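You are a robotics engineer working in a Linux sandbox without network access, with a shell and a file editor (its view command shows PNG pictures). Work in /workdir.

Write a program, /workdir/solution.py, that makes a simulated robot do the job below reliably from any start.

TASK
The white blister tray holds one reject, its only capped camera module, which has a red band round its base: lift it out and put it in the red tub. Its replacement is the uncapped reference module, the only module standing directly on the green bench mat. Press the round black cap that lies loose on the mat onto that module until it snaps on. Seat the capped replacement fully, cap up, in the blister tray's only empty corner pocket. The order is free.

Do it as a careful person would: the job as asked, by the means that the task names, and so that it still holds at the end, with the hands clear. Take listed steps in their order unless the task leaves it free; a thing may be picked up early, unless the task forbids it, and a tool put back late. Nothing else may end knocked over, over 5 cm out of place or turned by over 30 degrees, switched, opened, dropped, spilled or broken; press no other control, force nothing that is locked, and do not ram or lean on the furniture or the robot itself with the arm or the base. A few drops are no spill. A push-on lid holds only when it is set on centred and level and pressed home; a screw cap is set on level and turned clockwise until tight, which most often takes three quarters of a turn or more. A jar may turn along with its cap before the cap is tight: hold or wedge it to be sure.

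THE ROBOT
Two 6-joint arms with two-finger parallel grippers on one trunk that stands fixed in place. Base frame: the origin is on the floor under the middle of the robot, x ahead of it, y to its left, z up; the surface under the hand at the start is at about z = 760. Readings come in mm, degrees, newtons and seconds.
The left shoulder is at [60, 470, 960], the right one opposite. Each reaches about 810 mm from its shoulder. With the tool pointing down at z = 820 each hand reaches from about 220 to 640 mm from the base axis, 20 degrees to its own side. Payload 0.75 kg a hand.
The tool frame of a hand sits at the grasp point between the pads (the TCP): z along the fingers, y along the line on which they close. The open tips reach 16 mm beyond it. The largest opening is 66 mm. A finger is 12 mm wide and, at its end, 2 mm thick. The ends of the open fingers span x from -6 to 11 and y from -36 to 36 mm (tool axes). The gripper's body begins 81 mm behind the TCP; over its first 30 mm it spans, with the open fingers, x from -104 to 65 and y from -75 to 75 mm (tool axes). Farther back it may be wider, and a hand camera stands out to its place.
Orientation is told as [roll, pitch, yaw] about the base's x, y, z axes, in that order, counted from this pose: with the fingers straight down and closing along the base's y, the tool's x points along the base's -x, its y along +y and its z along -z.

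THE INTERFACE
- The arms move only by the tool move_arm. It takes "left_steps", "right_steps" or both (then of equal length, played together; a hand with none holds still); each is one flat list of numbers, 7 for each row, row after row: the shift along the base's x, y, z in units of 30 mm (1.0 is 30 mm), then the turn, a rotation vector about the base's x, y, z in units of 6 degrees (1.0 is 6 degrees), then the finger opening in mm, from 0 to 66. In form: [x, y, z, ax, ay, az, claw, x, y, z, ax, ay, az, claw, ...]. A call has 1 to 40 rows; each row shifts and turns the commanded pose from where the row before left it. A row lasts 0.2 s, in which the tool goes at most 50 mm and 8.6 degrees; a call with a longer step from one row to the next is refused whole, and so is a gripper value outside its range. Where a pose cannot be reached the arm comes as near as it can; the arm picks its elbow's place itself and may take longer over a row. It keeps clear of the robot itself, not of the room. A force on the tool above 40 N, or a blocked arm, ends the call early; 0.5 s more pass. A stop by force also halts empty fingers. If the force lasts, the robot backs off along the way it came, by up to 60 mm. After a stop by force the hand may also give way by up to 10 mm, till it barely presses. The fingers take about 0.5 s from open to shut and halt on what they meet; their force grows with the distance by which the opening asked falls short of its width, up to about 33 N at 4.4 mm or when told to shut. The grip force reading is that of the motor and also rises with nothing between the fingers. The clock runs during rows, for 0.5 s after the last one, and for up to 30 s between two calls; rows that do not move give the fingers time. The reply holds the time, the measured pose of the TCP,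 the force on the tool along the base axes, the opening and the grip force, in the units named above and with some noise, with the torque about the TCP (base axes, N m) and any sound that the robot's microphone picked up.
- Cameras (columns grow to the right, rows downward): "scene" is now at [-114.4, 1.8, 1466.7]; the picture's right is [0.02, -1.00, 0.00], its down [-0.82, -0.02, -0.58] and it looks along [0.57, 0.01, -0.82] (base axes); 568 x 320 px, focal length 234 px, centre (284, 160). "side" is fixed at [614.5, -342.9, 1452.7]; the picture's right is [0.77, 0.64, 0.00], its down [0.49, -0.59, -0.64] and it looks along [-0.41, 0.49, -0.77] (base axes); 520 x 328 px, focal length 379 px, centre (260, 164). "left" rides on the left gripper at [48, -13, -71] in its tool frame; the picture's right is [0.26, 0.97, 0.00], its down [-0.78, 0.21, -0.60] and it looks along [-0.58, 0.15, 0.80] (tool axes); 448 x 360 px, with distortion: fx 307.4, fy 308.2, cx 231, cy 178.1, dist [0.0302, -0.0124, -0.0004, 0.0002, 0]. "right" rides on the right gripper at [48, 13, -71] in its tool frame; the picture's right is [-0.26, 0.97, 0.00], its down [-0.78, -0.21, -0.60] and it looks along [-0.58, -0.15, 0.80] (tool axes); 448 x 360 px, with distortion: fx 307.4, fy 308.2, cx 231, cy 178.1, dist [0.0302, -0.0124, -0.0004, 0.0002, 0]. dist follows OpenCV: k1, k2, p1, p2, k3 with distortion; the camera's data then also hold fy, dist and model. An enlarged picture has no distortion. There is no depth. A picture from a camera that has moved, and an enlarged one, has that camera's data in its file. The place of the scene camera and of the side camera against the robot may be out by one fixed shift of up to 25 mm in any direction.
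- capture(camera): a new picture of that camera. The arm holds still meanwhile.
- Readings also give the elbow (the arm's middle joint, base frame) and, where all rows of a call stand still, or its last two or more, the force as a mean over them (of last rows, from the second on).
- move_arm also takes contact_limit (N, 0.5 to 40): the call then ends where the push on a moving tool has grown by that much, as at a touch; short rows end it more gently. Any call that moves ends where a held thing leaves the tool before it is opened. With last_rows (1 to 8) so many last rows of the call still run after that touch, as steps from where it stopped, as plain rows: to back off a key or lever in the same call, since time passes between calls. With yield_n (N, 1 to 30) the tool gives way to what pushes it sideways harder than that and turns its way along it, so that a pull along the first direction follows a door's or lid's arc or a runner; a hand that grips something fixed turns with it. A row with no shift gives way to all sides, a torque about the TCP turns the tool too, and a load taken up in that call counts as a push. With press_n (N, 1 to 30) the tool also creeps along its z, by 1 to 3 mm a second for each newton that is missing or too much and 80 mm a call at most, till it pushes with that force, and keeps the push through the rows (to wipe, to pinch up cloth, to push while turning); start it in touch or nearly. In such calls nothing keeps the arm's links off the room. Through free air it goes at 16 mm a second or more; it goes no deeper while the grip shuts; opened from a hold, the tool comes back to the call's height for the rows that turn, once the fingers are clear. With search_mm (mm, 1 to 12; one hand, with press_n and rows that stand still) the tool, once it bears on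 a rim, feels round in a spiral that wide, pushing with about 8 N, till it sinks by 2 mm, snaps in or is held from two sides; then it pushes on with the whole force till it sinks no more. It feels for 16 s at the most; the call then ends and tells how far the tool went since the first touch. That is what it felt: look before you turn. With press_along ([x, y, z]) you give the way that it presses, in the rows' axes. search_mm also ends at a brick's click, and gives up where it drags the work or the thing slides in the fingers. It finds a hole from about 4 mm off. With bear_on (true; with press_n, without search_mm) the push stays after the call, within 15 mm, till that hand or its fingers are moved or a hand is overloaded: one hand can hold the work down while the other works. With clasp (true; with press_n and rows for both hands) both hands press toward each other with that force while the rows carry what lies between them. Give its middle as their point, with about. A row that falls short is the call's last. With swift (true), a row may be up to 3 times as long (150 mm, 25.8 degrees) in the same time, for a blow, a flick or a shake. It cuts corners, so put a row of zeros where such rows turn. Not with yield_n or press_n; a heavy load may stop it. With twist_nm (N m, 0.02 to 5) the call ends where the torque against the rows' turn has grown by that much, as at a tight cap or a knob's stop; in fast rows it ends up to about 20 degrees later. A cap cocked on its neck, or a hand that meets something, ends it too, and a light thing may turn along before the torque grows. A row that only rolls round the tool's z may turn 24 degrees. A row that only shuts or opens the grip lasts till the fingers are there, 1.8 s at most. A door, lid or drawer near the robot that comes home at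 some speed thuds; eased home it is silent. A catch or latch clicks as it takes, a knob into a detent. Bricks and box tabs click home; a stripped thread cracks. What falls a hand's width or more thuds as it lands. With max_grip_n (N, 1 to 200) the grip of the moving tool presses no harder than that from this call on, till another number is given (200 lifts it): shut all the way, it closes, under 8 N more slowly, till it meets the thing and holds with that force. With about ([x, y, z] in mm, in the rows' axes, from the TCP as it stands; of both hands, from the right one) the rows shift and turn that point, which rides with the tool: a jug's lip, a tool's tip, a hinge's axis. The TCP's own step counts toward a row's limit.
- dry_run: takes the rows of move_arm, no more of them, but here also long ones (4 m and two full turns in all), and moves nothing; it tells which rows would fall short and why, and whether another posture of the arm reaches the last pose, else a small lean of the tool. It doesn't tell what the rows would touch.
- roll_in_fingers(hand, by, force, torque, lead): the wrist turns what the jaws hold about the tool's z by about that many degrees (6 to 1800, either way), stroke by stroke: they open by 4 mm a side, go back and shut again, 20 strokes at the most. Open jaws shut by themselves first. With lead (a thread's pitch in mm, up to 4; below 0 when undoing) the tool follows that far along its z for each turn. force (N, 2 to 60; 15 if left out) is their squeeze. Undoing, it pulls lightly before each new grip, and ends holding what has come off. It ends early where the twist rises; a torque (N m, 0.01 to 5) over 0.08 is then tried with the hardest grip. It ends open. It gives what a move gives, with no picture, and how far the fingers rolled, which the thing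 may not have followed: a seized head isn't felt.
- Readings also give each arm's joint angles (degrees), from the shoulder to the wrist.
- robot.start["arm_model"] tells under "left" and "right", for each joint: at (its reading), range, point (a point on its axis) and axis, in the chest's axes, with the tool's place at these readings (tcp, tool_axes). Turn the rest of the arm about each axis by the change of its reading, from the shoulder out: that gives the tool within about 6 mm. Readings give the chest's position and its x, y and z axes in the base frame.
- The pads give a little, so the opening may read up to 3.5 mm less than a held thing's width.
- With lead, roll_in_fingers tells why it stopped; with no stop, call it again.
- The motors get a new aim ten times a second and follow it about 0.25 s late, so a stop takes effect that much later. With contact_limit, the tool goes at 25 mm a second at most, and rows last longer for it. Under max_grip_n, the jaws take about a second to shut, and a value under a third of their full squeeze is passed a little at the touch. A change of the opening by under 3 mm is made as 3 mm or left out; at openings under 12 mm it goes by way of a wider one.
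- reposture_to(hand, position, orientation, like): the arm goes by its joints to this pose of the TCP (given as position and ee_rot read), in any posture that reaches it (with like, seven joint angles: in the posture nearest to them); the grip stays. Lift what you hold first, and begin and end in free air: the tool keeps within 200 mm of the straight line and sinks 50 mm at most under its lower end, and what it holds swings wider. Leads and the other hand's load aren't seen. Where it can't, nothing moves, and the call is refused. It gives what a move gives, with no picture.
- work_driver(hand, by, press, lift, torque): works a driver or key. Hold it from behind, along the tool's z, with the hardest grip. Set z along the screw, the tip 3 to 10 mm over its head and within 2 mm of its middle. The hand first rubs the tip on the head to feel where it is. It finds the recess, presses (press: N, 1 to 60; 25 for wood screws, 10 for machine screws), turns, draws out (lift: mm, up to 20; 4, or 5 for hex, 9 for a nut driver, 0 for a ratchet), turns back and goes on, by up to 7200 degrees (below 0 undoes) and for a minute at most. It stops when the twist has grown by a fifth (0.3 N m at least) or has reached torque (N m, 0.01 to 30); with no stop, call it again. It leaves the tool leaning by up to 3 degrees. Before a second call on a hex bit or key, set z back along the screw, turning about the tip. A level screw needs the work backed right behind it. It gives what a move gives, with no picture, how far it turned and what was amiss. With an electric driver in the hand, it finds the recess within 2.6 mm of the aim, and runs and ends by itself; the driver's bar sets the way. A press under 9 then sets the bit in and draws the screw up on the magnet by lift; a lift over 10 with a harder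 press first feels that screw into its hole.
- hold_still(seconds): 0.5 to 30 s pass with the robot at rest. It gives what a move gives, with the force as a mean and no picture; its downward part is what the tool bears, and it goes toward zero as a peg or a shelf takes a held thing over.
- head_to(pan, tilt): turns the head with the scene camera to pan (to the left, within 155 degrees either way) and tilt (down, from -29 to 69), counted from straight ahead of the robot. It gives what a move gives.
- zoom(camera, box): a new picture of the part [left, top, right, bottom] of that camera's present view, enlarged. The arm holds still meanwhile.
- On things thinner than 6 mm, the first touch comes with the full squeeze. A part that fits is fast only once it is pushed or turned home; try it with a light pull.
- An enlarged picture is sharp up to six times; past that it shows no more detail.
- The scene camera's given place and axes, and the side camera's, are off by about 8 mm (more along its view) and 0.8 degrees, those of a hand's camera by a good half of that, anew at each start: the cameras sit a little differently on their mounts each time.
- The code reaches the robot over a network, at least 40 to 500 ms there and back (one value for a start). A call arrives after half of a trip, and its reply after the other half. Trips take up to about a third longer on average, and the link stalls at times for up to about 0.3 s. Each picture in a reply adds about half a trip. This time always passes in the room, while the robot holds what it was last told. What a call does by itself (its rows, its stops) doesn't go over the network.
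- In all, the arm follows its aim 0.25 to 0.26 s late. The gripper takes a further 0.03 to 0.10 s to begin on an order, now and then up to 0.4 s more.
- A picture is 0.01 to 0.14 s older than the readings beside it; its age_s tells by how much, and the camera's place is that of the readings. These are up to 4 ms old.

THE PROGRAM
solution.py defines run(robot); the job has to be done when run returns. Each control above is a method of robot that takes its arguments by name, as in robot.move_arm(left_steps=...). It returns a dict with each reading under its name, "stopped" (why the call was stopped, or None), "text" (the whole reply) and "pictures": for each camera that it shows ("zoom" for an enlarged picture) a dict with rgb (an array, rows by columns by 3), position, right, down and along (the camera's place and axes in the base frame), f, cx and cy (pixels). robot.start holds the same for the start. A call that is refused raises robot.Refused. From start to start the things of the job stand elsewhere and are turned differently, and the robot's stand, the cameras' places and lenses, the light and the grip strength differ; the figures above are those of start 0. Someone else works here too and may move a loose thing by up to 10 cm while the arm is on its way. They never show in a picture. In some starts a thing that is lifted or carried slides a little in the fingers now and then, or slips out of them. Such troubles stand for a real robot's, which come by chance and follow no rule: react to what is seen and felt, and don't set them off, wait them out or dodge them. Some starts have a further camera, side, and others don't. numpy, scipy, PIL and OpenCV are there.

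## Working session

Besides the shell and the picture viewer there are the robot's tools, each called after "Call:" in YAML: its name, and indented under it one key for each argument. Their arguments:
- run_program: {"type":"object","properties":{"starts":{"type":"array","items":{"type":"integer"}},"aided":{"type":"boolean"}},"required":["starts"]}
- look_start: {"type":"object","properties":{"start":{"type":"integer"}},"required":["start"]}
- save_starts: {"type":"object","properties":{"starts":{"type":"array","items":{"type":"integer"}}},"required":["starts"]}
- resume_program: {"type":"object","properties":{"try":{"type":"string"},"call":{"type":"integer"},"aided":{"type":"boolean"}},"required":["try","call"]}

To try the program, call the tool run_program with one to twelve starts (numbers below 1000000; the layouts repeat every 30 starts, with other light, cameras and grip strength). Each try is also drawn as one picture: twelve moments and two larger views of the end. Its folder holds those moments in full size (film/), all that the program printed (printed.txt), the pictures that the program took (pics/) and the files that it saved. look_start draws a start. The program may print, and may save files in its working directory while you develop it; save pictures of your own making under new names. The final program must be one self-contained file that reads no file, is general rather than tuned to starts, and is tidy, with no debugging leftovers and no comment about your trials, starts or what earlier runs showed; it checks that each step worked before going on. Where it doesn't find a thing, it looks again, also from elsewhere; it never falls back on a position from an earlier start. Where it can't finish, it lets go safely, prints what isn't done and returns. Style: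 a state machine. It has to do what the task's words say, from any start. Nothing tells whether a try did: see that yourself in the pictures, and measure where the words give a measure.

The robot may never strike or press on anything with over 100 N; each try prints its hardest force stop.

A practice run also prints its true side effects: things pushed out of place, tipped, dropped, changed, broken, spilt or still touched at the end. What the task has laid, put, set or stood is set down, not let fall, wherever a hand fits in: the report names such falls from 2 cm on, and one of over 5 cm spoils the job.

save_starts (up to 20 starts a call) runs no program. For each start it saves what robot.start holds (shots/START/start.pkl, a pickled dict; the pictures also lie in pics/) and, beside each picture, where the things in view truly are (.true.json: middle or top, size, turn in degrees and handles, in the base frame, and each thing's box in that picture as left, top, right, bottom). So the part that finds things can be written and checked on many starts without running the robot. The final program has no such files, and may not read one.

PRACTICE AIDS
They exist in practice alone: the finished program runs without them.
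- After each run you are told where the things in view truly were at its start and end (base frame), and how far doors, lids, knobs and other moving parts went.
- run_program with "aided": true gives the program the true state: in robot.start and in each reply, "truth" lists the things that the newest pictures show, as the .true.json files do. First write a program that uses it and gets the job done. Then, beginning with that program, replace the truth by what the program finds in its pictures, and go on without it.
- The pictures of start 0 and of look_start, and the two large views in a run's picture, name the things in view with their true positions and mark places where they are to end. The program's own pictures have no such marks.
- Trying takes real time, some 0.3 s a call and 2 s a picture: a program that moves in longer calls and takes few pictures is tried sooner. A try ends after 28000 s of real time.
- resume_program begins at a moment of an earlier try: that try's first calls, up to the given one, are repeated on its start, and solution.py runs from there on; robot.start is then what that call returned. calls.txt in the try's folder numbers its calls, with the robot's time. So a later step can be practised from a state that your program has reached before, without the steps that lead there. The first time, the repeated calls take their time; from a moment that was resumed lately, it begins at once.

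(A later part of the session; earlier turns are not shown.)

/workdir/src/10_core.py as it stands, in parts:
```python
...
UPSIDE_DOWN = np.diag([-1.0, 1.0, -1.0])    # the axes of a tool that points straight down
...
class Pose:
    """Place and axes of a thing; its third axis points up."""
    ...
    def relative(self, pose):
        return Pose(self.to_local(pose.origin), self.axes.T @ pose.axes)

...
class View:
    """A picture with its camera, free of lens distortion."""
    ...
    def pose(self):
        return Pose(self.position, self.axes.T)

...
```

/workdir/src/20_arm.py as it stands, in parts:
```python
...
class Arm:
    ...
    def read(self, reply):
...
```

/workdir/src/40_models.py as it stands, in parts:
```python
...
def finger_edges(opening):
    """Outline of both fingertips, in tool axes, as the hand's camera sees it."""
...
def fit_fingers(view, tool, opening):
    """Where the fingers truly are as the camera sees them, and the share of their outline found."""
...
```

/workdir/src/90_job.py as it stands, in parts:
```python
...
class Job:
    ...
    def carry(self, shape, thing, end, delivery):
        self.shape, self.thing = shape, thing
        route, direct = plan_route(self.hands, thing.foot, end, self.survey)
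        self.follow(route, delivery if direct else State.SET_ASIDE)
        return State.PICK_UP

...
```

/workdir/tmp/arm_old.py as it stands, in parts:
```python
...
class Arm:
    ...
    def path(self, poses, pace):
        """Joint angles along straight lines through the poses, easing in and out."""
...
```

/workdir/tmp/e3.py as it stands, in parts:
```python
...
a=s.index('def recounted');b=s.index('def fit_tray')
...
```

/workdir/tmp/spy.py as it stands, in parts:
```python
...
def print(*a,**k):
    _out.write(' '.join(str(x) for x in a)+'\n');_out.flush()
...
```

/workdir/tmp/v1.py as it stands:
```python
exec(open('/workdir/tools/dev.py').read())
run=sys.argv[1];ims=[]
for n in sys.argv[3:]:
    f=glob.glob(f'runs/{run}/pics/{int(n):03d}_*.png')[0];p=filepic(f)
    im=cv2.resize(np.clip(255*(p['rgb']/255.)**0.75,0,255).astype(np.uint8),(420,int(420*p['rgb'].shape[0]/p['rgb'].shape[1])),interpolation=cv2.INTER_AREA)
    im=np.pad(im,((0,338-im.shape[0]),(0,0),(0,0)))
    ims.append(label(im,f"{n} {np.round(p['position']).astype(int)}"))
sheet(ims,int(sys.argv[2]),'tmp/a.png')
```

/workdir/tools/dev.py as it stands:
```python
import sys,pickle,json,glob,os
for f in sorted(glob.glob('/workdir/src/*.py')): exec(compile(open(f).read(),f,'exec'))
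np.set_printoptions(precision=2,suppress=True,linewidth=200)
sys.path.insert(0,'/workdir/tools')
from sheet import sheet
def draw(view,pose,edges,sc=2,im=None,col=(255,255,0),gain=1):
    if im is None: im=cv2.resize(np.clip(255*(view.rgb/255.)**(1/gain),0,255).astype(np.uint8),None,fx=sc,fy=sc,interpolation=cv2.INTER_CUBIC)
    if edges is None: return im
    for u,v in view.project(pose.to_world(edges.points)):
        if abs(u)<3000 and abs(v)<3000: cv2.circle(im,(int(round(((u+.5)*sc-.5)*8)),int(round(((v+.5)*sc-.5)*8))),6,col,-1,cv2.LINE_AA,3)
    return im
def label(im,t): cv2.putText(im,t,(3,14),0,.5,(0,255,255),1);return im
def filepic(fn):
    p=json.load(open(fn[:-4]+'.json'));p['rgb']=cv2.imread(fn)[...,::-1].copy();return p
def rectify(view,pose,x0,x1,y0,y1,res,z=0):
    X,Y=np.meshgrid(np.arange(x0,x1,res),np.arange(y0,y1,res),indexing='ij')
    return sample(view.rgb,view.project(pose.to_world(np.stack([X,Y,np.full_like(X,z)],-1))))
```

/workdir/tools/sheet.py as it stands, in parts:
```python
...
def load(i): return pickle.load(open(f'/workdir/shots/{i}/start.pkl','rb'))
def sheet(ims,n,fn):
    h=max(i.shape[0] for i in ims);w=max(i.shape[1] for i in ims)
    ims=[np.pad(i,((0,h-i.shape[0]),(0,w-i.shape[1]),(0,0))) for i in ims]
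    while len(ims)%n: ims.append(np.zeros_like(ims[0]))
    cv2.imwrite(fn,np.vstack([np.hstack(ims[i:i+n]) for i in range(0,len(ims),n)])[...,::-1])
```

```bash
cd /workdir; cat src/20_arm.py; cat src/50_find.py
```

```text
# ---------------------------------------------------------------------------
# Arms
# ---------------------------------------------------------------------------

JOINTS = [0, 1, 3, 4, 5, 6]                                  # the six that move
DEAD_BAND = np.array([0.17, 1.05, 0.36, 0.06, 0.06, 0.06])  # degrees by which friction makes a joint trail
STIFFNESS = np.array([2.4, 2.4, 2.4, 0.8, 0.8, 0.4])        # N m for each degree
FULL_OPENING = 66.0


class Kinematics:
    def __init__(self, model, chest):
        self.home = np.array(model["at"])[JOINTS]
        self.low, self.high = np.array(model["range"])[JOINTS].T
        self.points = np.array(model["point"])[JOINTS] + chest
        self.axes = unit(np.array(model["axis"])[JOINTS])
        self.tcp = np.array(model["tcp"]) + chest
        u, _, v = np.linalg.svd(np.array(model["tool_axes"]).T)
        self.tool = u @ v
        self.shoulder = self.points[1]

    def forward(self, q):
        """Pose of the tool and its Jacobian at the joint angles q."""
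        rot, shift, axes, points = np.eye(3), np.zeros(3), [], []
        for axis, point, angle in zip(self.axes, self.points, np.radians(q - self.home)):
            axes.append(rot @ axis)
            points.append(rot @ point + shift)
            step = turn(axis * angle)
            shift = shift + rot @ (point - step @ point)
            rot = rot @ step
        tcp, axes = rot @ self.tcp + shift, np.array(axes)
        return Pose(tcp, rot @ self.tool), np.vstack([np.cross(axes, tcp - np.array(points)).T, axes.T])

    def inverse(self, goal, seed):
        """Joint angles near the seed for a pose, or None if it is out of reach."""
        q = np.array(seed, float)
        weight = np.array([1, 1, 1, 200, 200, 200.0])
        for _ in range(40):
            pose, jacobian = self.forward(q)
            miss = np.r_[goal.origin - pose.origin, turn_between(pose.axes, goal.axes)] * weight
            if np.abs(miss).max() < 0.005:
                return q
            jacobian = jacobian * weight[:, None]
            step = np.degrees(np.linalg.solve(jacobian.T @ jacobian + 4 * np.eye(6), jacobian.T @ miss))
            q += step * min(1.0, 20 / np.abs(step).max())
        return None


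class Setback(Exception):
    """A step went wrong; the job is looked over again."""


class OutOfSight(Setback):
    """A thing is not seen where it should be."""


class OutOfReach(Setback):
    """A move was not begun, since the arm cannot make it."""


class Arm:
    """One arm, moved so that its joints' friction is made up for."""

    def __init__(self, robot, side):
        self.robot, self.side = robot, side
        self.kin = Kinematics(robot.start["arm_model"][side], np.array(robot.start["chest position"]))
        self.opening = FULL_OPENING
        self.cap_sound = None       # the latest "snap" of a cap going on or "pop" of one coming off
        self.read(robot.start)
        self.command = self.q.copy()
        self.lens = View(robot.start["pictures"][side])
        self.mount = self.lens.pose.relative(self.tool)     # the tool as it is read, from the camera
        self.fingers = self.mount                           # the tool as it is seen

    def read(self, reply):
        self.reply = reply
        turned = Rotation.from_euler("xyz", reply[self.side + "_ee_rot"], degrees=True).as_matrix()
        self.tool = Pose(reply[self.side + "_position"], turned @ UPSIDE_DOWN)
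        self.width = reply[self.side + "_width"]
        for heard in re.findall(r"heard:.*\b(snap|pop)\b", reply.get("text", "")):
            self.cap_sound = heard
        self.force = np.array(reply.get(self.side + "_mean force", reply[self.side + "_force"]), float)
        angles = np.array(reply[self.side + "_joint angles"])[JOINTS]
        solved = self.kin.inverse(self.tool, angles)
        self.q = angles if solved is None else solved

    def solve(self, pose, seed):
        q = self.kin.inverse(pose, seed)
        if q is None:
            raise OutOfReach(f"the {self.side} arm cannot reach {np.round(pose.origin)}")
        return q

    def play(self, commands, **options):
        """Sends joint commands as rows of move_arm."""
        pose, rows = self.kin.forward(self.command)[0], []
        for q in commands:
            following = self.kin.forward(q)[0]
            shift, spin = following.origin - pose.origin, np.degrees(turn_between(pose.axes, following.axes))
            parts = int(max(np.linalg.norm(shift) / 48, np.linalg.norm(spin) / 8.2)) + 1
            rows += [[*(shift / parts / 30), *(spin / parts / 6), self.opening]] * parts
            pose = following
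        self.command = commands[-1]
        for first in range(0, len(rows), 40):
            steps = [float(x) for row in rows[first:first + 40] for x in row]
            self.read(self.robot.move_arm(**{self.side + "_steps": steps}, **options))
            if self.reply["stopped"]:
                self.command = self.q.copy()
                raise Setback(f"the {self.side} arm was stopped: {self.reply['stopped']}")

    def travel(self, poses, pace):
        """Leads the joints along straight lines through the poses, at so many mm a row."""
        pose, q, commands = self.tool, self.q, []
        anchor, lead = q, np.clip(self.command - q, -DEAD_BAND, DEAD_BAND)
        for goal in poses:
            shift, spin = goal.origin - pose.origin, turn_between(pose.axes, goal.axes)
            count = int(max(np.linalg.norm(shift) / pace, np.degrees(np.linalg.norm(spin)) / 4.5)) + 1
            shares = np.arange(1, count + 1) / count
            if count > 2:
                shares = np.r_[0.4 / count, shares[:-1], 1 - 0.3 / count, 1.0]
            for share in shares:
                q = self.solve(Pose(pose.origin + shift * share, turn(spin * share) @ pose.axes), q)
                moving = np.abs(q - anchor) > 0.08
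                lead, anchor = np.where(moving, np.sign(q - anchor) * DEAD_BAND, lead), np.where(moving, q, anchor)
                commands.append(q + lead)
            pose = goal
        self.play(commands + commands[-1:])
        self.command = self.q + lead

    def go(self, *poses, within=4.0, pace=22.0):
        """Moves through the poses, and corrects until the last is reached within so many mm."""
        goal = poses[-1]
        self.travel(poses, pace)
        for _ in range(4):
            miss = np.linalg.norm(goal.origin - self.tool.origin)
            skew = math.degrees(np.linalg.norm(turn_between(self.tool.axes, goal.axes)))
            if miss < within and skew < 0.3 + within / 3:
                break
            if miss > 40:
                raise Setback(f"the {self.side} arm fell short of {np.round(goal.origin)}")
            self.travel([goal], pace)

    def advance(self, point, pace=5.0):
        """Goes on to a point without turning. It is exact while every joint keeps its way."""
        pose, shift = self.kin.forward(self.command)[0], point - self.tool.origin
        count = max(1, int(np.linalg.norm(shift) / pace))
        commands = [self.solve(pose.moved(shift * (k + 1) / count), self.command) for k in range(count)]
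        self.play(commands + commands[-1:])
        F = yawed(self.bearing(point)).T; print("    adv", self.side, F @ shift, F @ (self.tool.origin - point), round(self.reach(point)))  #dbg

    def sink(self, shift):
        """Goes on straight down by a few mm. The base joint and the elbow, which hardly have to
        move for that, are left without lead, or they would creep on."""
        lead = (self.command - self.q) * (0, 1, 0.15, 1, 1, 1)
        steps = [self.solve(self.tool.moved(shift * share), self.q) + lead for share in (0.0, 0.5, 1.0)]
        point = self.tool.origin + shift  #dbg
        self.play(steps + steps[-1:])
        F = yawed(self.bearing(point)).T; print("    snk", self.side, F @ shift, F @ (self.tool.origin - point), round(self.reach(point)))  #dbg

    def lean(self, rest, force):
        """The command that makes the tool push with a force, from a command that pushes with none."""
        jacobian = self.kin.forward(self.q)[1]
        return rest + (jacobian[:3].T @ force) / 1000 / STIFFNESS

    def set_opening(self, opening, **options):
        self.opening = float(opening)
        self.play([self.command] * 3, **options)

    def camera_at(self, tool):
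        return self.lens.placed(tool.carry(self.mount.relative(Pose((0, 0, 0)))))

    def look(self, point=None, radius=None):
        """A picture from the hand's camera, enlarged round a point if one is given."""
        if point is None:
            return View(self.robot.capture(camera=self.side)["pictures"][self.side])
        box = self.camera_at(self.tool).box_round(point, radius)
        return View(self.robot.zoom(camera=self.side, box=box)["pictures"]["zoom"])


# ---------------------------------------------------------------------------
# Finding things
# ---------------------------------------------------------------------------

def colours(view):
    """Which pixels have the mat's green, which are red, and which are grey, from black to white."""
    rgb = smooth(view.rgb, 1.0)
    green, yellow = ((rgb[..., 1] - rgb[..., k]) / (rgb.sum(2) + 20) for k in (0, 2))
    level = np.median(green[green > 0.05]) if (green > 0.05).mean() > 0.02 else 0.1
    mat, red = (green > 0.55 * max(level, 0.075)) & (yellow > -0.1), green < -0.07
    return np.dstack([mat, red, ~mat & ~red & (np.abs(yellow) < 0.1)]).astype(np.float32)


class Ground:
    """A picture laid flat on a level plane and sorted into mat, red and grey."""

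    def __init__(self, view, middle, reach, step=1.5):
        ticks = np.arange(-reach, reach + step, step)
        self.step = step
        self.points = level_grid(middle[0] + ticks, middle[1] + ticks, middle[2])
        pixels = view.project(self.points)
        self.seen = view.clear(pixels) & (view.depth(self.points) > 20)
        self.bright = sample(smooth(view.rgb.mean(2), 0.7), pixels)
        self.mat, self.red, self.grey = self.seen & (np.moveaxis(sample(colours(view), pixels), 2, 0) > 0.5)

    def share(self, mask, outer, inner=0.0):
        """The share of a ring round each point that the mask covers."""
        size = int(outer / self.step)
        radii = np.hypot(*np.mgrid[-size:size + 1, -size:size + 1]) * self.step
        ring = ((radii >= inner) & (radii <= outer)).astype(np.float32)
        return cv2.filter2D(mask.astype(np.float32), -1, ring / ring.sum(), borderType=cv2.BORDER_CONSTANT)

    def small_things(self, in_tub=False):
        """Middles of grey things of a cap's size that have mat, or the tub's red, round them."""
        mat, red, seen = (self.share(mask, 29, 23) for mask in (self.mat, self.red, self.seen))
        clear = (mat + (1.0 if in_tub else 0.8) * red) / np.maximum(seen, 0.5)
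        score = smooth(self.share(self.grey, 9) * clear, 3 / self.step)
        peaks = (score == ndimage.maximum_filter(score, int(20 / self.step))) & (score > (0.3 if in_tub else 0.42))
        peaks &= (self.share(self.grey, 29, 23) < 0.3) & ((red if in_tub else mat) > 0.25)
        return self.points[peaks][np.argsort(-score[peaks])]

    def is_solid(self, spot):
        """Whether a spot has black in it or a wide span of brightness, as shadows and reflections have not."""
        distance = np.linalg.norm(self.points - spot, axis=-1)
        around = np.median(self.bright[self.seen & (distance > 23) & (distance < 29)])
        dark, light = np.percentile(self.bright[distance < 14], (8, 95))
        return dark < 0.33 * around or light - dark > 1.1 * around

    def best_box(self, votes, size, yaws, within):
        """The rectangle whose outline best parts the votes for it from those against, and its score."""
        count = int((np.linalg.norm(size) / 2 + 25) / self.step)
        grid = np.stack(np.mgrid[-count:count + 1, -count:count + 1], -1) * self.step
        near = np.linalg.norm(self.points - self.points.mean((0, 1)), axis=-1) <= within
        best = (None, -1.0)
        for yaw in yaws:
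            axes = yawed(yaw)
            beyond = (np.abs(grid @ axes[:2, :2]) - size / 2).max(-1)
            inner, outer = (beyond < 0) & (beyond > -25), (beyond > 0) & (beyond < 14)
            kernel = (inner / inner.sum() - outer / outer.sum()) / 2
            score = near * cv2.filter2D(votes, -1, kernel.astype(np.float32), borderType=cv2.BORDER_CONSTANT)
            if score.max() > best[1]:
                best = (Pose(self.points.reshape(-1, 3)[score.argmax()], axes), float(score.max()))
        return best

    def votes(self, mask):
        """1 where the mask holds, -1 where it is seen not to, and 0 where nothing is seen."""
        return (self.seen * (2.0 * mask - 1)).astype(np.float32)


def find_tub(view, guess, reach, height_sd):
    """The tub's foot, or None. The fit starts from the guess, and from where it is red both
    at the height of the rim and on the mat."""
    foot, rim = (Ground(view, guess.origin + UP * z, reach + 90, 2.5) for z in (0, TUB_HEIGHT))
    votes = np.minimum(foot.votes(foot.red), rim.votes(rim.red))
    rough, score = foot.best_box(votes, TUB_SIZE, range(0, 180, 6), reach)
    fits = [fit_edges(view, seen_by(view, tub_edges), start, (16, 12, 8, 5, 3, 2),
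                      (20, 20, height_sd), (height_sd / 2, height_sd / 2, 8), 3)
            for start in (guess, rough, Pose(rough.origin, yawed(rough.yaw + 90)))]
    tub, share = max(fits, key=lambda fit: fit[1])
    print("  tub", tub.origin, round(score, 2), [round(f[1], 2) for f in fits])  #dbg
    return tub if score > 0.75 or (score > 0.15 and share > 0.6) else None


def rough_tray(view, middle, reach, yaws):
    """The greyest patch of the tray's size, and its score."""
    ground = Ground(view, middle, reach + 200, 3.0)
    return ground.best_box(ground.votes(ground.grey), TRAY_SIZE, yaws, reach)


def find_tray(view, guess, reach, tilt_sd):
    """The tray's top near a guess, and the share of its edges that were found."""
    yaws = guess.yaw + np.arange(-9, 10, 3)
    starts = sorted((rough_tray(view, guess.origin + UP * z, reach, yaws) for z in range(-30, 31, 10)),
                    key=lambda found: -found[1])
    best = guess, 0.0
    for tray in [tray for tray, _ in starts] + [guess]:
        tray, _ = fit_edges(view, lambda pose: TRAY_OUTLINE, tray, (12, 12, 8, 4), 30, (tilt_sd, tilt_sd, 5), 8)
        tray = recounted(view, fit_tray(view, tray, (5, 4, 3, 2, 1.5), tilt_sd)[0], guess)
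        best = max(best, fit_tray(view, tray, (5, 4, 3, 2, 1.5, 1), tilt_sd), key=lambda fit: fit[1])
        if best[1] > 0.8:
            break
    return best


def recounted(view, tray, guess):
    """The pockets repeat, so a fit may be off by some. Shifts it to cover the most white and the least
    mat, which count most close to the camera. Where little of either shows, it stays near the guess."""
    (mat, _, grey), bright = np.moveaxis(colours(view), 2, 0), smooth(view.rgb.mean(2), 1.0)
    grid = TRAY_GRID[::2, ::2]
    close = max(view.depth(tray.to_world(grid)).min(), 120.0)
    pixels = view.project(tray.to_world(grid))
    votes = grey * (bright > 0.42 * sample(bright, pixels)[view.clear(pixels)].max(initial=0)) - mat

    def merit(pose):
        points = pose.to_world(grid)
        shown, weights = view.project(points), (close / np.maximum(view.depth(points), close)) ** 2
        covered = (sample(votes, shown) * weights)[view.clear(shown)].sum()
        return covered - 0.6 * flat_distance(pose.origin, guess.origin)

    steps = PITCH * np.arange(-2, 3)
    recounted.scores = sorted([int(merit(tray.carry(Pose((x, y, 0))))) for x, y in itertools.product(steps, steps)])[-3:]  #dbg
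    return max((tray.carry(Pose((x, y, 0))) for x, y in itertools.product(steps, steps)), key=merit)


def fit_tray(view, guess, reaches, turn_sd):
    return fit_edges(view, lambda pose: TRAY_EDGES, guess, reaches, 10, turn_sd, 2)


def track_tray(view, guess):
    """Pose of the tray that is expected at the guess, or None."""
    tray, share = fit_tray(view, guess, (6, 4, 3, 2, 1.5, 1), 0.5)
    if share < 0.7:
        shifts = shifts_in_view(view, view.on_plane((view.cx, 90), guess.origin[2]), 13, 8, 1.3, 4)
        scores = search_edges(view, TRAY_EDGES[::3], guess, shifts, 2.0, 4.0)
        second = fit_tray(view, guess.moved(shifts[scores.argmax()]), (4, 3, 2, 1.5, 1), 0.5)
        tray, share = max((tray, share), second, key=lambda fit: fit[1])
    counted = recounted(view, tray, guess)
    if flat_distance(counted.origin, tray.origin) > PITCH / 2:
        tray, share = fit_tray(view, counted, (4, 3, 2, 1.5, 1), 0.5)
    track.share = round(share, 2)  #dbg
    return tray if share > 0.55 else None


def slid_to_height(view, point, z):
    """The point on the same line of sight that is at the height z."""
    return view.on_plane(view.project(point), z)


def find_standing(view, shape, middle, level):
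    """Pose of a part that stands with its middle near a point, or None."""
    pose, share = fit_part(view, shape.standing, Pose(middle - level @ shape.middle, level), 9, 26, 3.0)
    print("  cand", shape.name, middle, pose.origin, pose.up, round(share, 2))  #dbg
    return pose if share > 0.65 and stands(pose) else None


def find_fallen(view, shape, middle, on_tray):
    """Pose of a part that lies anyhow with its middle near a point, or None."""
    for axes in (np.eye(3), UPSIDE_DOWN) if shape.upturned else (np.eye(3),):
        guess = Pose(middle - axes @ shape.middle, axes)
        rough, _ = fit_part(view, shape.edges_for(guess), guess, 13, 26, 6.0, (-18, 0, 18), 0.9)
        pose, share = fit_part(view, shape.edges_for(guess), rough, 3, 8, 6.0)
        print("  coarse", pose.origin, pose.up, round(share, 2))  #dbg
        if share > 0.68:
            return pose
    if shape is CAP and find_standing(view, MODULE, middle, np.eye(3)):
        return None
    pose, share = fit_tumbled(view, shape, middle, 14)
    print("  tumbled", pose.origin, pose.up, round(share, 2), round(ground_round(view, shape, pose), 2))  #dbg
    if share < 0.48:
        return None
    if shape.edges_for(pose) != shape.tumbled:
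        pose, share = fit_part(view, shape.edges_for(pose), pose, 3, 8, 3.0)
        return pose if share > 0.68 else None
    if on_tray:
        return pose
    if ground_round(view, shape, pose) < (2 * (1 - share) if shape is CAP else 0.2):
        return None
    too_low = max(0.0, middle[2] - 16 - shape.underside(pose)[2])       # its size tells its distance poorly
    return Pose(slid_to_height(view, pose.origin, pose.origin[2] + too_low), pose.axes)


def ground_round(view, shape, pose):
    """The share of a part's outline beside which the mat's or the tub's colour shows."""
    outside = ~view.cover([pose.to_world(shape.hull)])
    distance = cv2.distanceTransform(outside, cv2.DIST_L2, 3) * view.depth(pose.origin) / view.f
    beside = colours(view)[(distance > 1) & (distance < 4) & (view.hidden == 0)]
    return beside[:, :2].sum() / max(len(beside), 1)


class TrayPicture:
    """The tray's brightness, against that of its white border."""

    def __init__(self, view, tray):
        self.view, self.tray, self.bright = view, tray, smooth(view.rgb.mean(2), 0.7)
        self.white = 1.0
        self.white = np.median(self.shade(TRAY_OUTLINE.points - 3 * TRAY_OUTLINE.across))

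    def shade(self, points):
        return sample(self.bright, self.view.project(self.tray.to_world(points))) / self.white

    def disc(self, pocket, radius, height, percentile):
        points = np.concatenate([Edges.ring(radius * k / 3, height, ANY, 6 * k).points for k in (1, 2, 3)])
        return np.percentile(self.shade(pocket_centre(*pocket) + points), percentile)

    def is_empty(self, pocket):
        """A black module darkens its pocket."""
        return self.disc(pocket, 9, 0, 25) > 0.31

    def cap_grey(self, pocket):
        """A cap's top is lighter than a module's lens."""
        return self.disc(pocket, 5.5, CAPPED.height - POCKET_DEPTH, 30)

    def darkened(self, earlier):
        """The places that have turned darker since an earlier picture, as where a part has fallen."""
        change = smooth(np.maximum(earlier.shade(TRAY_GRID) - self.shade(TRAY_GRID) - 0.15, 0), 4.5)
        peaks = (change == ndimage.maximum_filter(change, 25)) & (change > 0.08)
        print("  darkened", np.sort(change[change == ndimage.maximum_filter(change, 25)])[::-1][:4])  #dbg
        return self.tray.to_world(TRAY_GRID[peaks][np.argsort(-change[peaks])])
```

```bash
cd /workdir; python3 tmp/v1.py 037_start21 4 145 146 156 158 172 182 184 200 209 211 236 238 265 293 316 342
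```

```text
(no output)
```

View /workdir/tmp/a.png

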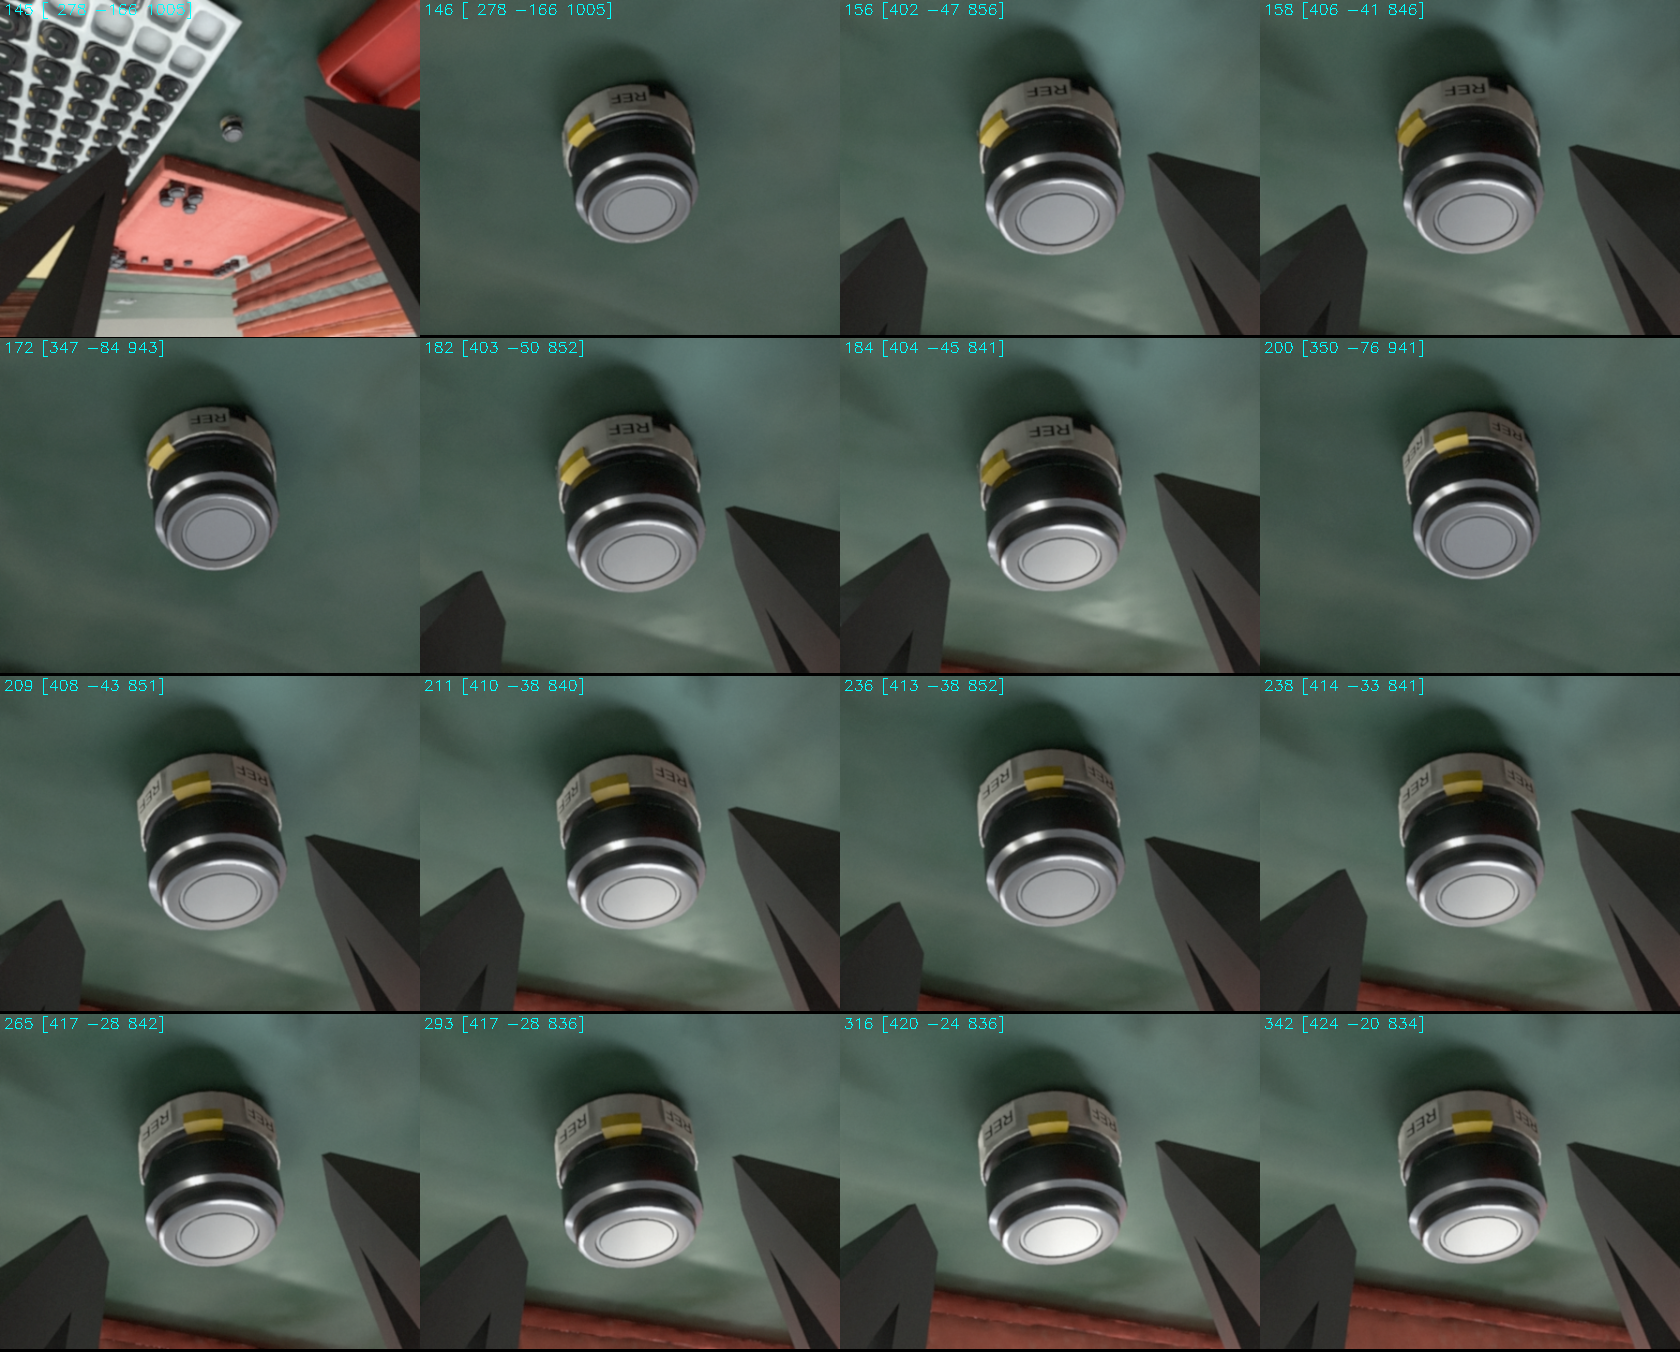

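```bash
cd /workdir; cat tools/dev.py; grep -n "def fit_fingers" -B40 -A25 src/40_models.py; cat src/30_fit.py | sed -n 1,160p
```

```text
import sys,pickle,json,glob,os
for f in sorted(glob.glob('/workdir/src/*.py')): exec(compile(open(f).read(),f,'exec'))
np.set_printoptions(precision=2,suppress=True,linewidth=200)
sys.path.insert(0,'/workdir/tools')
from sheet import sheet
def draw(view,pose,edges,sc=2,im=None,col=(255,255,0),gain=1):
    if im is None: im=cv2.resize(np.clip(255*(view.rgb/255.)**(1/gain),0,255).astype(np.uint8),None,fx=sc,fy=sc,interpolation=cv2.INTER_CUBIC)
    if edges is None: return im
    for u,v in view.project(pose.to_world(edges.points)):
        if abs(u)<3000 and abs(v)<3000: cv2.circle(im,(int(round(((u+.5)*sc-.5)*8)),int(round(((v+.5)*sc-.5)*8))),6,col,-1,cv2.LINE_AA,3)
    return im
def label(im,t): cv2.putText(im,t,(3,14),0,.5,(0,255,255),1);return im
def filepic(fn):
    p=json.load(open(fn[:-4]+'.json'));p['rgb']=cv2.imread(fn)[...,::-1].copy();return p
def rectify(view,pose,x0,x1,y0,y1,res,z=0):
    X,Y=np.meshgrid(np.arange(x0,x1,res),np.arange(y0,y1,res),indexing='ij')
    return sample(view.rgb,view.project(pose.to_world(np.stack([X,Y,np.full_like(X,z)],-1))))
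193-    return fit_edges(view, model, start, (1.35 * step, 1.35 * step, 0.5, 0.4, 0.3, 0.3), 10.0, tilt_sd)
194-
195-
196-def fit_tumbled(view, shape, middle, across):
197-    """Pose and share of found edges of a part that lies anyhow, with its middle near a point."""
198-    model, blur = seen_by(view, shape.tumbled), round(0.7 * view.f / view.depth(middle), 1)
199-
200-    def best_fit(poses, shifts, count):
201-        starts = []
202-        for pose in poses:
203-            edges = model(pose)[::2]
204-            scores = search_edges(view, edges, pose, shifts, blur, 3.0)
205-            starts.append((scores.max() * len(edges.points) ** 0.5, pose.moved(shifts[scores.argmax()])))
206-        fits = [fit_edges(view, model, start, (1.6, 1.2, 0.8, 0.6, 0.4, 0.4), 10.0, (15, 15, 0.1), 1.5)
207-                for _, start in sorted(starts, key=lambda found: -found[0])[:count]]
208-        return max(fits, key=lambda fit: len(model(fit[0]).points) * (fit[1] - 0.35))
209-
210-    def posed(middle, axes):
211-        return Pose(middle - axes @ shape.middle, axes)
212-
213-    heights = np.linspace(-0.995, 0.995, 160)
214-    spiral = [turn(UP * 2.4 * k) @ turn((0, math.acos(z), 0)) for k, z in enumerate(heights)]
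215-    rough, _ = best_fit([posed(middle, axes) for axes in spiral], shifts_in_view(view, middle, across, 16, 1.3, 16), 10)
216-    nearby = [posed(rough.to_world(shape.middle), rough.axes @ turn(np.radians(tilt)))
217-              for tilt in itertools.product((-8, 0, 8), (-8, 0, 8), [0])]
218-    return best_fit(nearby, shifts_in_view(view, middle, 3, 16, 0.7, 4), 4)
219-
220-
221-def track(view, edges, guess, tilt_sd, tilts=(0,), least=0.5):
222-    """Pose of a cap or module that is expected at the guess, or None. It searches ever more widely."""
223-    best = guess, 0.0
224-    for across in (3, 8, 16):
225-        fit = fit_part(view, edges, guess, across, min(1.3 * across, 11), tilt_sd, tilts if across < 10 else (0,))
226-        best = max(best, fit, key=lambda fit: fit[1])
227-        if best[1] > least + 0.15:
228-            break
229-    track.share = (across, round(best[1], 2))  #dbg
230-    return best[0] if best[1] > least else None
231-
232-
233:def fit_fingers(view, tool, opening):
234-    """Where the fingers truly are as the camera sees them, and the share of their outline found."""
235-    edges = finger_edges(opening)
236-    shifts = shifts_in_view(view, tool.to_world(TIP), 14, 22, 0.8, 2.0)
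237-    scores = search_edges(view, edges[::2], tool, shifts, 1.2, 3.0)
238-    fits = [fit_edges(view, lambda pose: edges, tool.moved(shifts[k]), (1.2, 0.8, 0.5, 0.5), 10.0, 0.15)
239-            for k in np.argsort(-scores)[:3]]
240-    return max(fits, key=lambda fit: fit[1])


# ---------------------------------------------------------------------------
# Fitting edge models to pictures
# ---------------------------------------------------------------------------

BRIGHTER, DARKER, GREENER, ANY = (1.0, 0.0), (-1.0, 0.0), (0.0, 1.0), (0.0, 0.0)


class Edges:
    """Edge points of a model, each with the change that the picture shows along `across`."""

    def __init__(self, points, along, across, change=ANY):
        self.points = np.asarray(points, float).reshape(-1, 3)
        self.along = np.broadcast_to(along, self.points.shape).astype(float)
        self.across = np.broadcast_to(across, self.points.shape).astype(float)
        self.change = np.broadcast_to(change, (len(self.points), 2)).astype(float)

    def __getitem__(self, keep):
        return Edges(self.points[keep], self.along[keep], self.across[keep], self.change[keep])

    @staticmethod
    def join(parts):
        return Edges(*(np.concatenate([getattr(p, k) for p in parts]) for k in ("points", "along", "across", "change")))

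    @staticmethod
    def line(start, end, across, change, spacing):
        start, end = np.array(start, float), np.array(end, float)
        count = max(2, int(np.linalg.norm(end - start) / spacing) + 1)
        return Edges(np.linspace(start, end, count), unit(end - start), across, change)

    @staticmethod
    def ring(radius, z, change, count=72):
        angles = (np.arange(count) + 0.5) * 2 * math.pi / count
        out = np.c_[np.cos(angles), np.sin(angles), np.zeros(count)]
        return Edges(out * radius + UP * z, np.cross(UP, out), out, change)

    def arc(self, eye, least=-1.0, most=1.0):
        """The points that face the eye by so much: 1 is right toward it, -1 right away."""
        facing = (unit((eye - self.points) * (1, 1, 0)) * self.across).sum(1)
        return self[(facing >= least) & (facing <= most)]

    def raised(self, height):
        return Edges(self.points + UP * height, self.along, self.across, self.change)

    def seen_from(self, eye, solids):
        """Drops the points that lie behind solids, given as upright cylinders (radius, low, high)."""
        seen = np.ones(len(self.points), bool)
        slope = (eye - self.points) / np.maximum(eye[2] - self.points[:, 2:], 1e-3)
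        for radius, low, high in solids:
            rise = np.linspace(low, high, 12) - self.points[:, 2:]
            x, y = (self.points[:, k:k + 1] + slope[:, k:k + 1] * rise for k in (0, 1))
            seen &= ~((rise > 0.2) & (np.hypot(x, y) < radius)).any(1)
        return self[seen]


def sample(image, pixels):
    flat = pixels.reshape(-1, 2).astype(np.float32)
    grid = np.pad(flat, ((0, -len(flat) % 1024), (0, 0))).reshape(-1, 1024, 2)
    values = cv2.remap(image, grid, None, cv2.INTER_LINEAR, borderMode=cv2.BORDER_REPLICATE)
    return values.reshape(-1, *image.shape[2:])[:len(flat)].reshape(*pixels.shape[:-1], *image.shape[2:])


def smooth(image, sigma):
    return cv2.GaussianBlur(image.astype(np.float32), (0, 0), sigma)


def shades(view, sigma=0.7):
    """Brightness and greenness of a picture."""
    rgb = view.rgb.astype(np.float32)
    return np.dstack([smooth(rgb.mean(2), sigma), smooth(2 * (rgb[..., 1] - rgb[..., 0]), max(sigma, 1.1))])


def trace(view, pose, edges):
    """The edge points within the picture, their pixels and the picture's directions across them."""
    points = pose.to_world(edges.points)
    pixels = view.project(points)
    along = unit(view.project(points + 0.05 * edges.along @ pose.axes.T) - pixels + 1e-12)
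    normals = np.c_[along[:, 1], -along[:, 0]]
    across = view.project(points + 0.05 * edges.across @ pose.axes.T) - pixels
    normals *= np.where((normals * across).sum(1) < 0, -1, 1)[:, None]
    keep = view.clear(pixels, 3) & (view.depth(points) > 20)
    return edges[keep], pixels[keep], normals[keep]


def response(slope, change):
    """How well slopes (points, places, shades) show the change expected at each point."""
    signed = (slope * change[:, None]).sum(-1)
    return np.where(change.any(1)[:, None], signed, 0.7 * np.linalg.norm(slope, axis=-1))


def search_edges(view, edges, pose, shifts, sigma, full):
    """Scores, from 0 to 1, for the pose moved by each of the shifts. An edge counts in full
    from the slope `full` on, in a picture blurred by sigma."""
    image = view.blurred_slopes(sigma)
    edges, _, normals = trace(view, pose, edges)
    if len(normals) < 12:
        return np.zeros(len(shifts))
    points, scores = pose.to_world(edges.points), []
    for part in np.array_split(shifts, len(shifts) * len(points) // 300000 + 1):
        pixels = view.project(points[:, None] + part[None])
        slopes = sample(image, pixels)
        across = slopes[..., :2] * normals[:, None, :1] + slopes[..., 2:] * normals[:, None, 1:]
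        along = slopes[..., :2] * normals[:, None, 1:] - slopes[..., 2:] * normals[:, None, :1]
        value = response(across, edges.change) - 0.5 * np.abs(response(along, edges.change))
        scores.append((value / (np.abs(value) + full) * view.inside(pixels)).mean(0))
    return np.concatenate(scores)


def shifts_in_view(view, point, across, along, step, depth_step):
    """A grid of shifts across and along the line of sight to a point."""
    sight = unit(point - view.position)
    first = unit(np.cross(sight, view.axes[1]))
    a, b = (np.arange(-int(r / s), int(r / s) + 1) * s for r, s in ((across, step), (along, depth_step)))
    return np.stack(np.meshgrid(a, a, b), -1).reshape(-1, 3) @ np.array([first, np.cross(sight, first), sight])


def fit_edges(view, model, pose, reaches, shift_sd, turn_sd, floor=2.5, prior=None):
    """Refines a pose so that model(pose), a set of Edges, lies on the picture's edges.

    Each pass searches `reach` mm to either side. The pose is held near the prior by the standard
    deviations in mm and, about its own axes, in degrees. Returns the pose and the share of edge
    points that found their edge."""
    image, prior, share = shades(view), prior or pose, 0.0
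    stiffness = 1 / np.r_[np.broadcast_to(shift_sd, 3), np.radians(np.broadcast_to(turn_sd, 3))]
    for reach in reaches:
        edges, pixels, normals = trace(view, pose, model(pose))
        if len(pixels) < 12:
            return pose, 0.0
        scale = view.f / view.depth(pose.to_world(edges.points))
        span = np.clip(reach * scale, 1.5, 40)
        offsets = np.arange(-int(2 * span.max()) - 1, int(2 * span.max()) + 2) / 2
        spots = pixels[:, None] + normals[:, None] * offsets[None, :, None]
        aside, ahead = np.c_[-normals[:, 1], normals[:, 0]][:, None], 0.75 * normals[:, None]
        slope = response(sum(sample(image, spots + k * aside + ahead) - sample(image, spots + k * aside - ahead)
                             for k in (-1.2, 0, 1.2)) / 4.5, edges.change)
        peak = np.zeros_like(slope, bool)
        peak[:, 1:-1] = (slope[:, 1:-1] >= slope[:, :-2]) & (slope[:, 1:-1] > slope[:, 2:]) & (slope[:, 1:-1] > floor)
        near = np.abs(offsets) / span[:, None]
        merit = np.where(peak & (near <= 1), np.sqrt(np.maximum(slope, 0)) * np.exp(-near ** 2), 0)
        best, found = np.clip(merit.argmax(1), 1, len(offsets) - 2), merit.max(1) > 0
        low, mid, high = (slope[np.arange(len(best)), best + k] for k in (-1, 0, 1))
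        bend = np.minimum(low - 2 * mid + high, -1e-6)
        targets = pixels + normals * (offsets[best] + np.clip(0.25 * (low - high) / bend, -0.25, 0.25))[:, None]
        trust = found * np.clip(mid / (3 * floor), 0, 1)
        for _ in range(4):
            points = pose.to_world(edges.points)
            now = view.project(points)
            miss = ((targets - now) * normals).sum(1)
            outward = (normals * (now - (view.cx, view.cy))).sum(1)[:, None]
            pull = (normals @ view.axes[:2] * view.f - outward * view.axes[2]) / view.depth(points)[:, None]
            frame = np.kron(np.eye(2), pose.axes)
            jacobian = np.c_[pull, np.cross(points - pose.origin, pull)] @ frame
            weight = trust / (1 + (miss / np.maximum(0.4 * span, 0.6)) ** 2) ** 2
            drift = np.r_[prior.origin - pose.origin, turn_between(pose.axes, prior.axes)] @ frame
            step = np.linalg.solve(jacobian.T @ (jacobian * weight[:, None]) + np.diag(stiffness ** 2),
                                   jacobian.T @ (weight * miss) + stiffness ** 2 * drift)
            pose = Pose(pose.origin + pose.axes @ step[:3], pose.axes @ turn(step[3:]))
        share = float(np.mean(found & (np.abs(miss) < np.maximum(1.0, 0.15 * scale))))
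    return pose, share
```

```bash
cd /workdir; grep -n "def finger_edges" -B32 -A22 src/40_models.py; cat > tmp/f21.py <<'E'
exec(open('/workdir/tools/dev.py').read())
run=sys.argv[1];side=sys.argv[2]
# nominal mount from the start
import pickle
st=pickle.load(open('shots/%s/start.pkl'%run.split('start')[1],'rb')) if os.path.exists('shots/%s/start.pkl'%run.split('start')[1]) else None
print(st is not None)
turned = Rotation.from_euler("xyz", st[side + "_ee_rot"], degrees=True).as_matrix()
tool = Pose(st[side + "_position"], turned @ UPSIDE_DOWN)
mount=View(st['pictures'][side]).pose.relative(tool)
ims=[]
for f in sorted(glob.glob(f'runs/{run}/pics/*_{side}.png')):
    v=View(filepic(f))
    fg,sh=fit_fingers(v,v.pose.carry(mount),66)
    print(f[-14:],round(sh,2),mount.relative(v.pose.relative(fg)).origin)
    ims.append(label(draw(v,fg,finger_edges(66),gain=1.5),f[-14:]))
sheet(ims[:4],2,'tmp/a.png')
E
python3 tmp/f21.py 037_start21 right
```

```text
1-
2-
3-# ---------------------------------------------------------------------------
4-# Shapes of the fingers, the cap, the modules, the tray and the tub
5-# ---------------------------------------------------------------------------
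6-
7-TIP = np.array([2.85, 0.0, 16.0])     # the middle between the fingertips, in tool axes
8-CAP_RADIUS, CAP_HEIGHT = 11.875, 11.25
9-MODULE_RADIUS, MODULE_HEIGHT = 12.6, 20.0
10-CAP_SEAT = 12.0               # height of a seated cap's lower rim above the module's foot
11-PITCH, ROWS, COLUMNS, TRAY_BORDER, POCKET_RIM = 33.75, 8, 6, 21.9, 14.83
12-TRAY_SIZE = np.array([ROWS - 1, COLUMNS - 1]) * PITCH + 2 * TRAY_BORDER
13-TRAY_HEIGHT, POCKET_DEPTH = 11.0, 10.0
14-TUB_SIZE, TUB_HEIGHT = np.array([90.0, 110.0]), 35.0
15-
16-MODULE_SOLIDS = [(11.6, 8.8, 11.5), (10.0, 11.5, 20.8)]
17-
18-
19:def finger_edges(opening):
20-    """Outline of both fingertips, in tool axes, as the hand's camera sees it."""
21-    parts = []
22-    for side in (-1, 1):
23-        near, far = (TIP + (x, side * opening / 2, 0) for x in (5.08, -5.08))
24-        outer = near + (0, side * 1.37, 0)
25-        out_way, in_way = np.array([0.189, side * 0.443, -1]), np.array([-0.351, side * 0.096, -1])
26-        parts += [Edges.line(near - (0.8, 0, 0), far + (0.8, 0, 0), UP, ANY, 0.4),
27-                  Edges.line(outer + out_way, outer + 24 * out_way, (0, side, 0), ANY, 0.8),
28-                  Edges.line(far + in_way, far + 28 * in_way, (-1, 0, 0), ANY, 1.0)]
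29-    return Edges.join(parts)
30-
31-
32-def finger_solids(opening):
33-    """Corners of the space that each finger takes up, in tool axes."""
34-    return [np.array([TIP + (x * (6.5 + spread * rise), side * (opening / 2 + y + flare * rise), 1.5 - rise)
35-                      for rise in (0, 62) for x, spread in ((1, 0.19), (-1, 0.36))
36-                      for y, flare in ((-1.5, 0.09), (3, 0.45))]) for side in (-1, 1)]
37-
38-
39-def box_corners(size, height):
40-    return np.array(list(itertools.product((-size[0] / 2, size[0] / 2), (-size[1] / 2, size[1] / 2), (0, height))))
41-
FalseTraceback (most recent call last):
  File "/workdir/tmp/f21.py", line 7, in <module>
    turned = Rotation.from_euler("xyz", st[side + "_ee_rot"], degrees=True).as_matrix()
                                        ~~^^^^^^^^^^^^^^^^^^
TypeError: 'NoneType' object is not subscriptable
```

Call:
save_starts:
  starts: [21,29]

```text
shots/21: start.pkl, pics/000_scene.true.json, pics/000_right.true.json, pics/000_left.true.json, pics/000_side.true.json
shots/29: start.pkl, pics/000_scene.true.json, pics/000_right.true.json, pics/000_left.true.json, pics/000_side.true.json
```

```bash
cd /workdir; python3 tmp/f21.py 037_start21 right
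```

```text
True
/000_right.png 0.97 [-3.39 -3.75  1.1 ]
/143_right.png 0.7 [-3.3  -3.71  1.73]
/145_right.png 0.74 [-6.01 -2.67  7.96]
/171_right.png 0.67 [-3.37 -3.7   1.89]
/199_right.png 0.7 [-3.34 -3.75  1.43]
/226_right.png 0.67 [-3.52 -3.76  2.42]
/253_right.png 0.68 [-3.32 -3.71  2.08]
/280_right.png 0.78 [-3.35 -3.78  1.26]
/305_right.png 0.87 [-3.36 -3.79  0.95]
/331_right.png 0.89 [-3.34 -3.8   0.89]
/357_right.png 0.86 [-3.36 -3.79  1.11]
/383_right.png 0.89 [-3.76 -3.88  2.01]
/484_right.png 0.78 [-3.37 -3.66  2.32]
/500_right.png 0.28 [-5.87 12.95 24.54]
```

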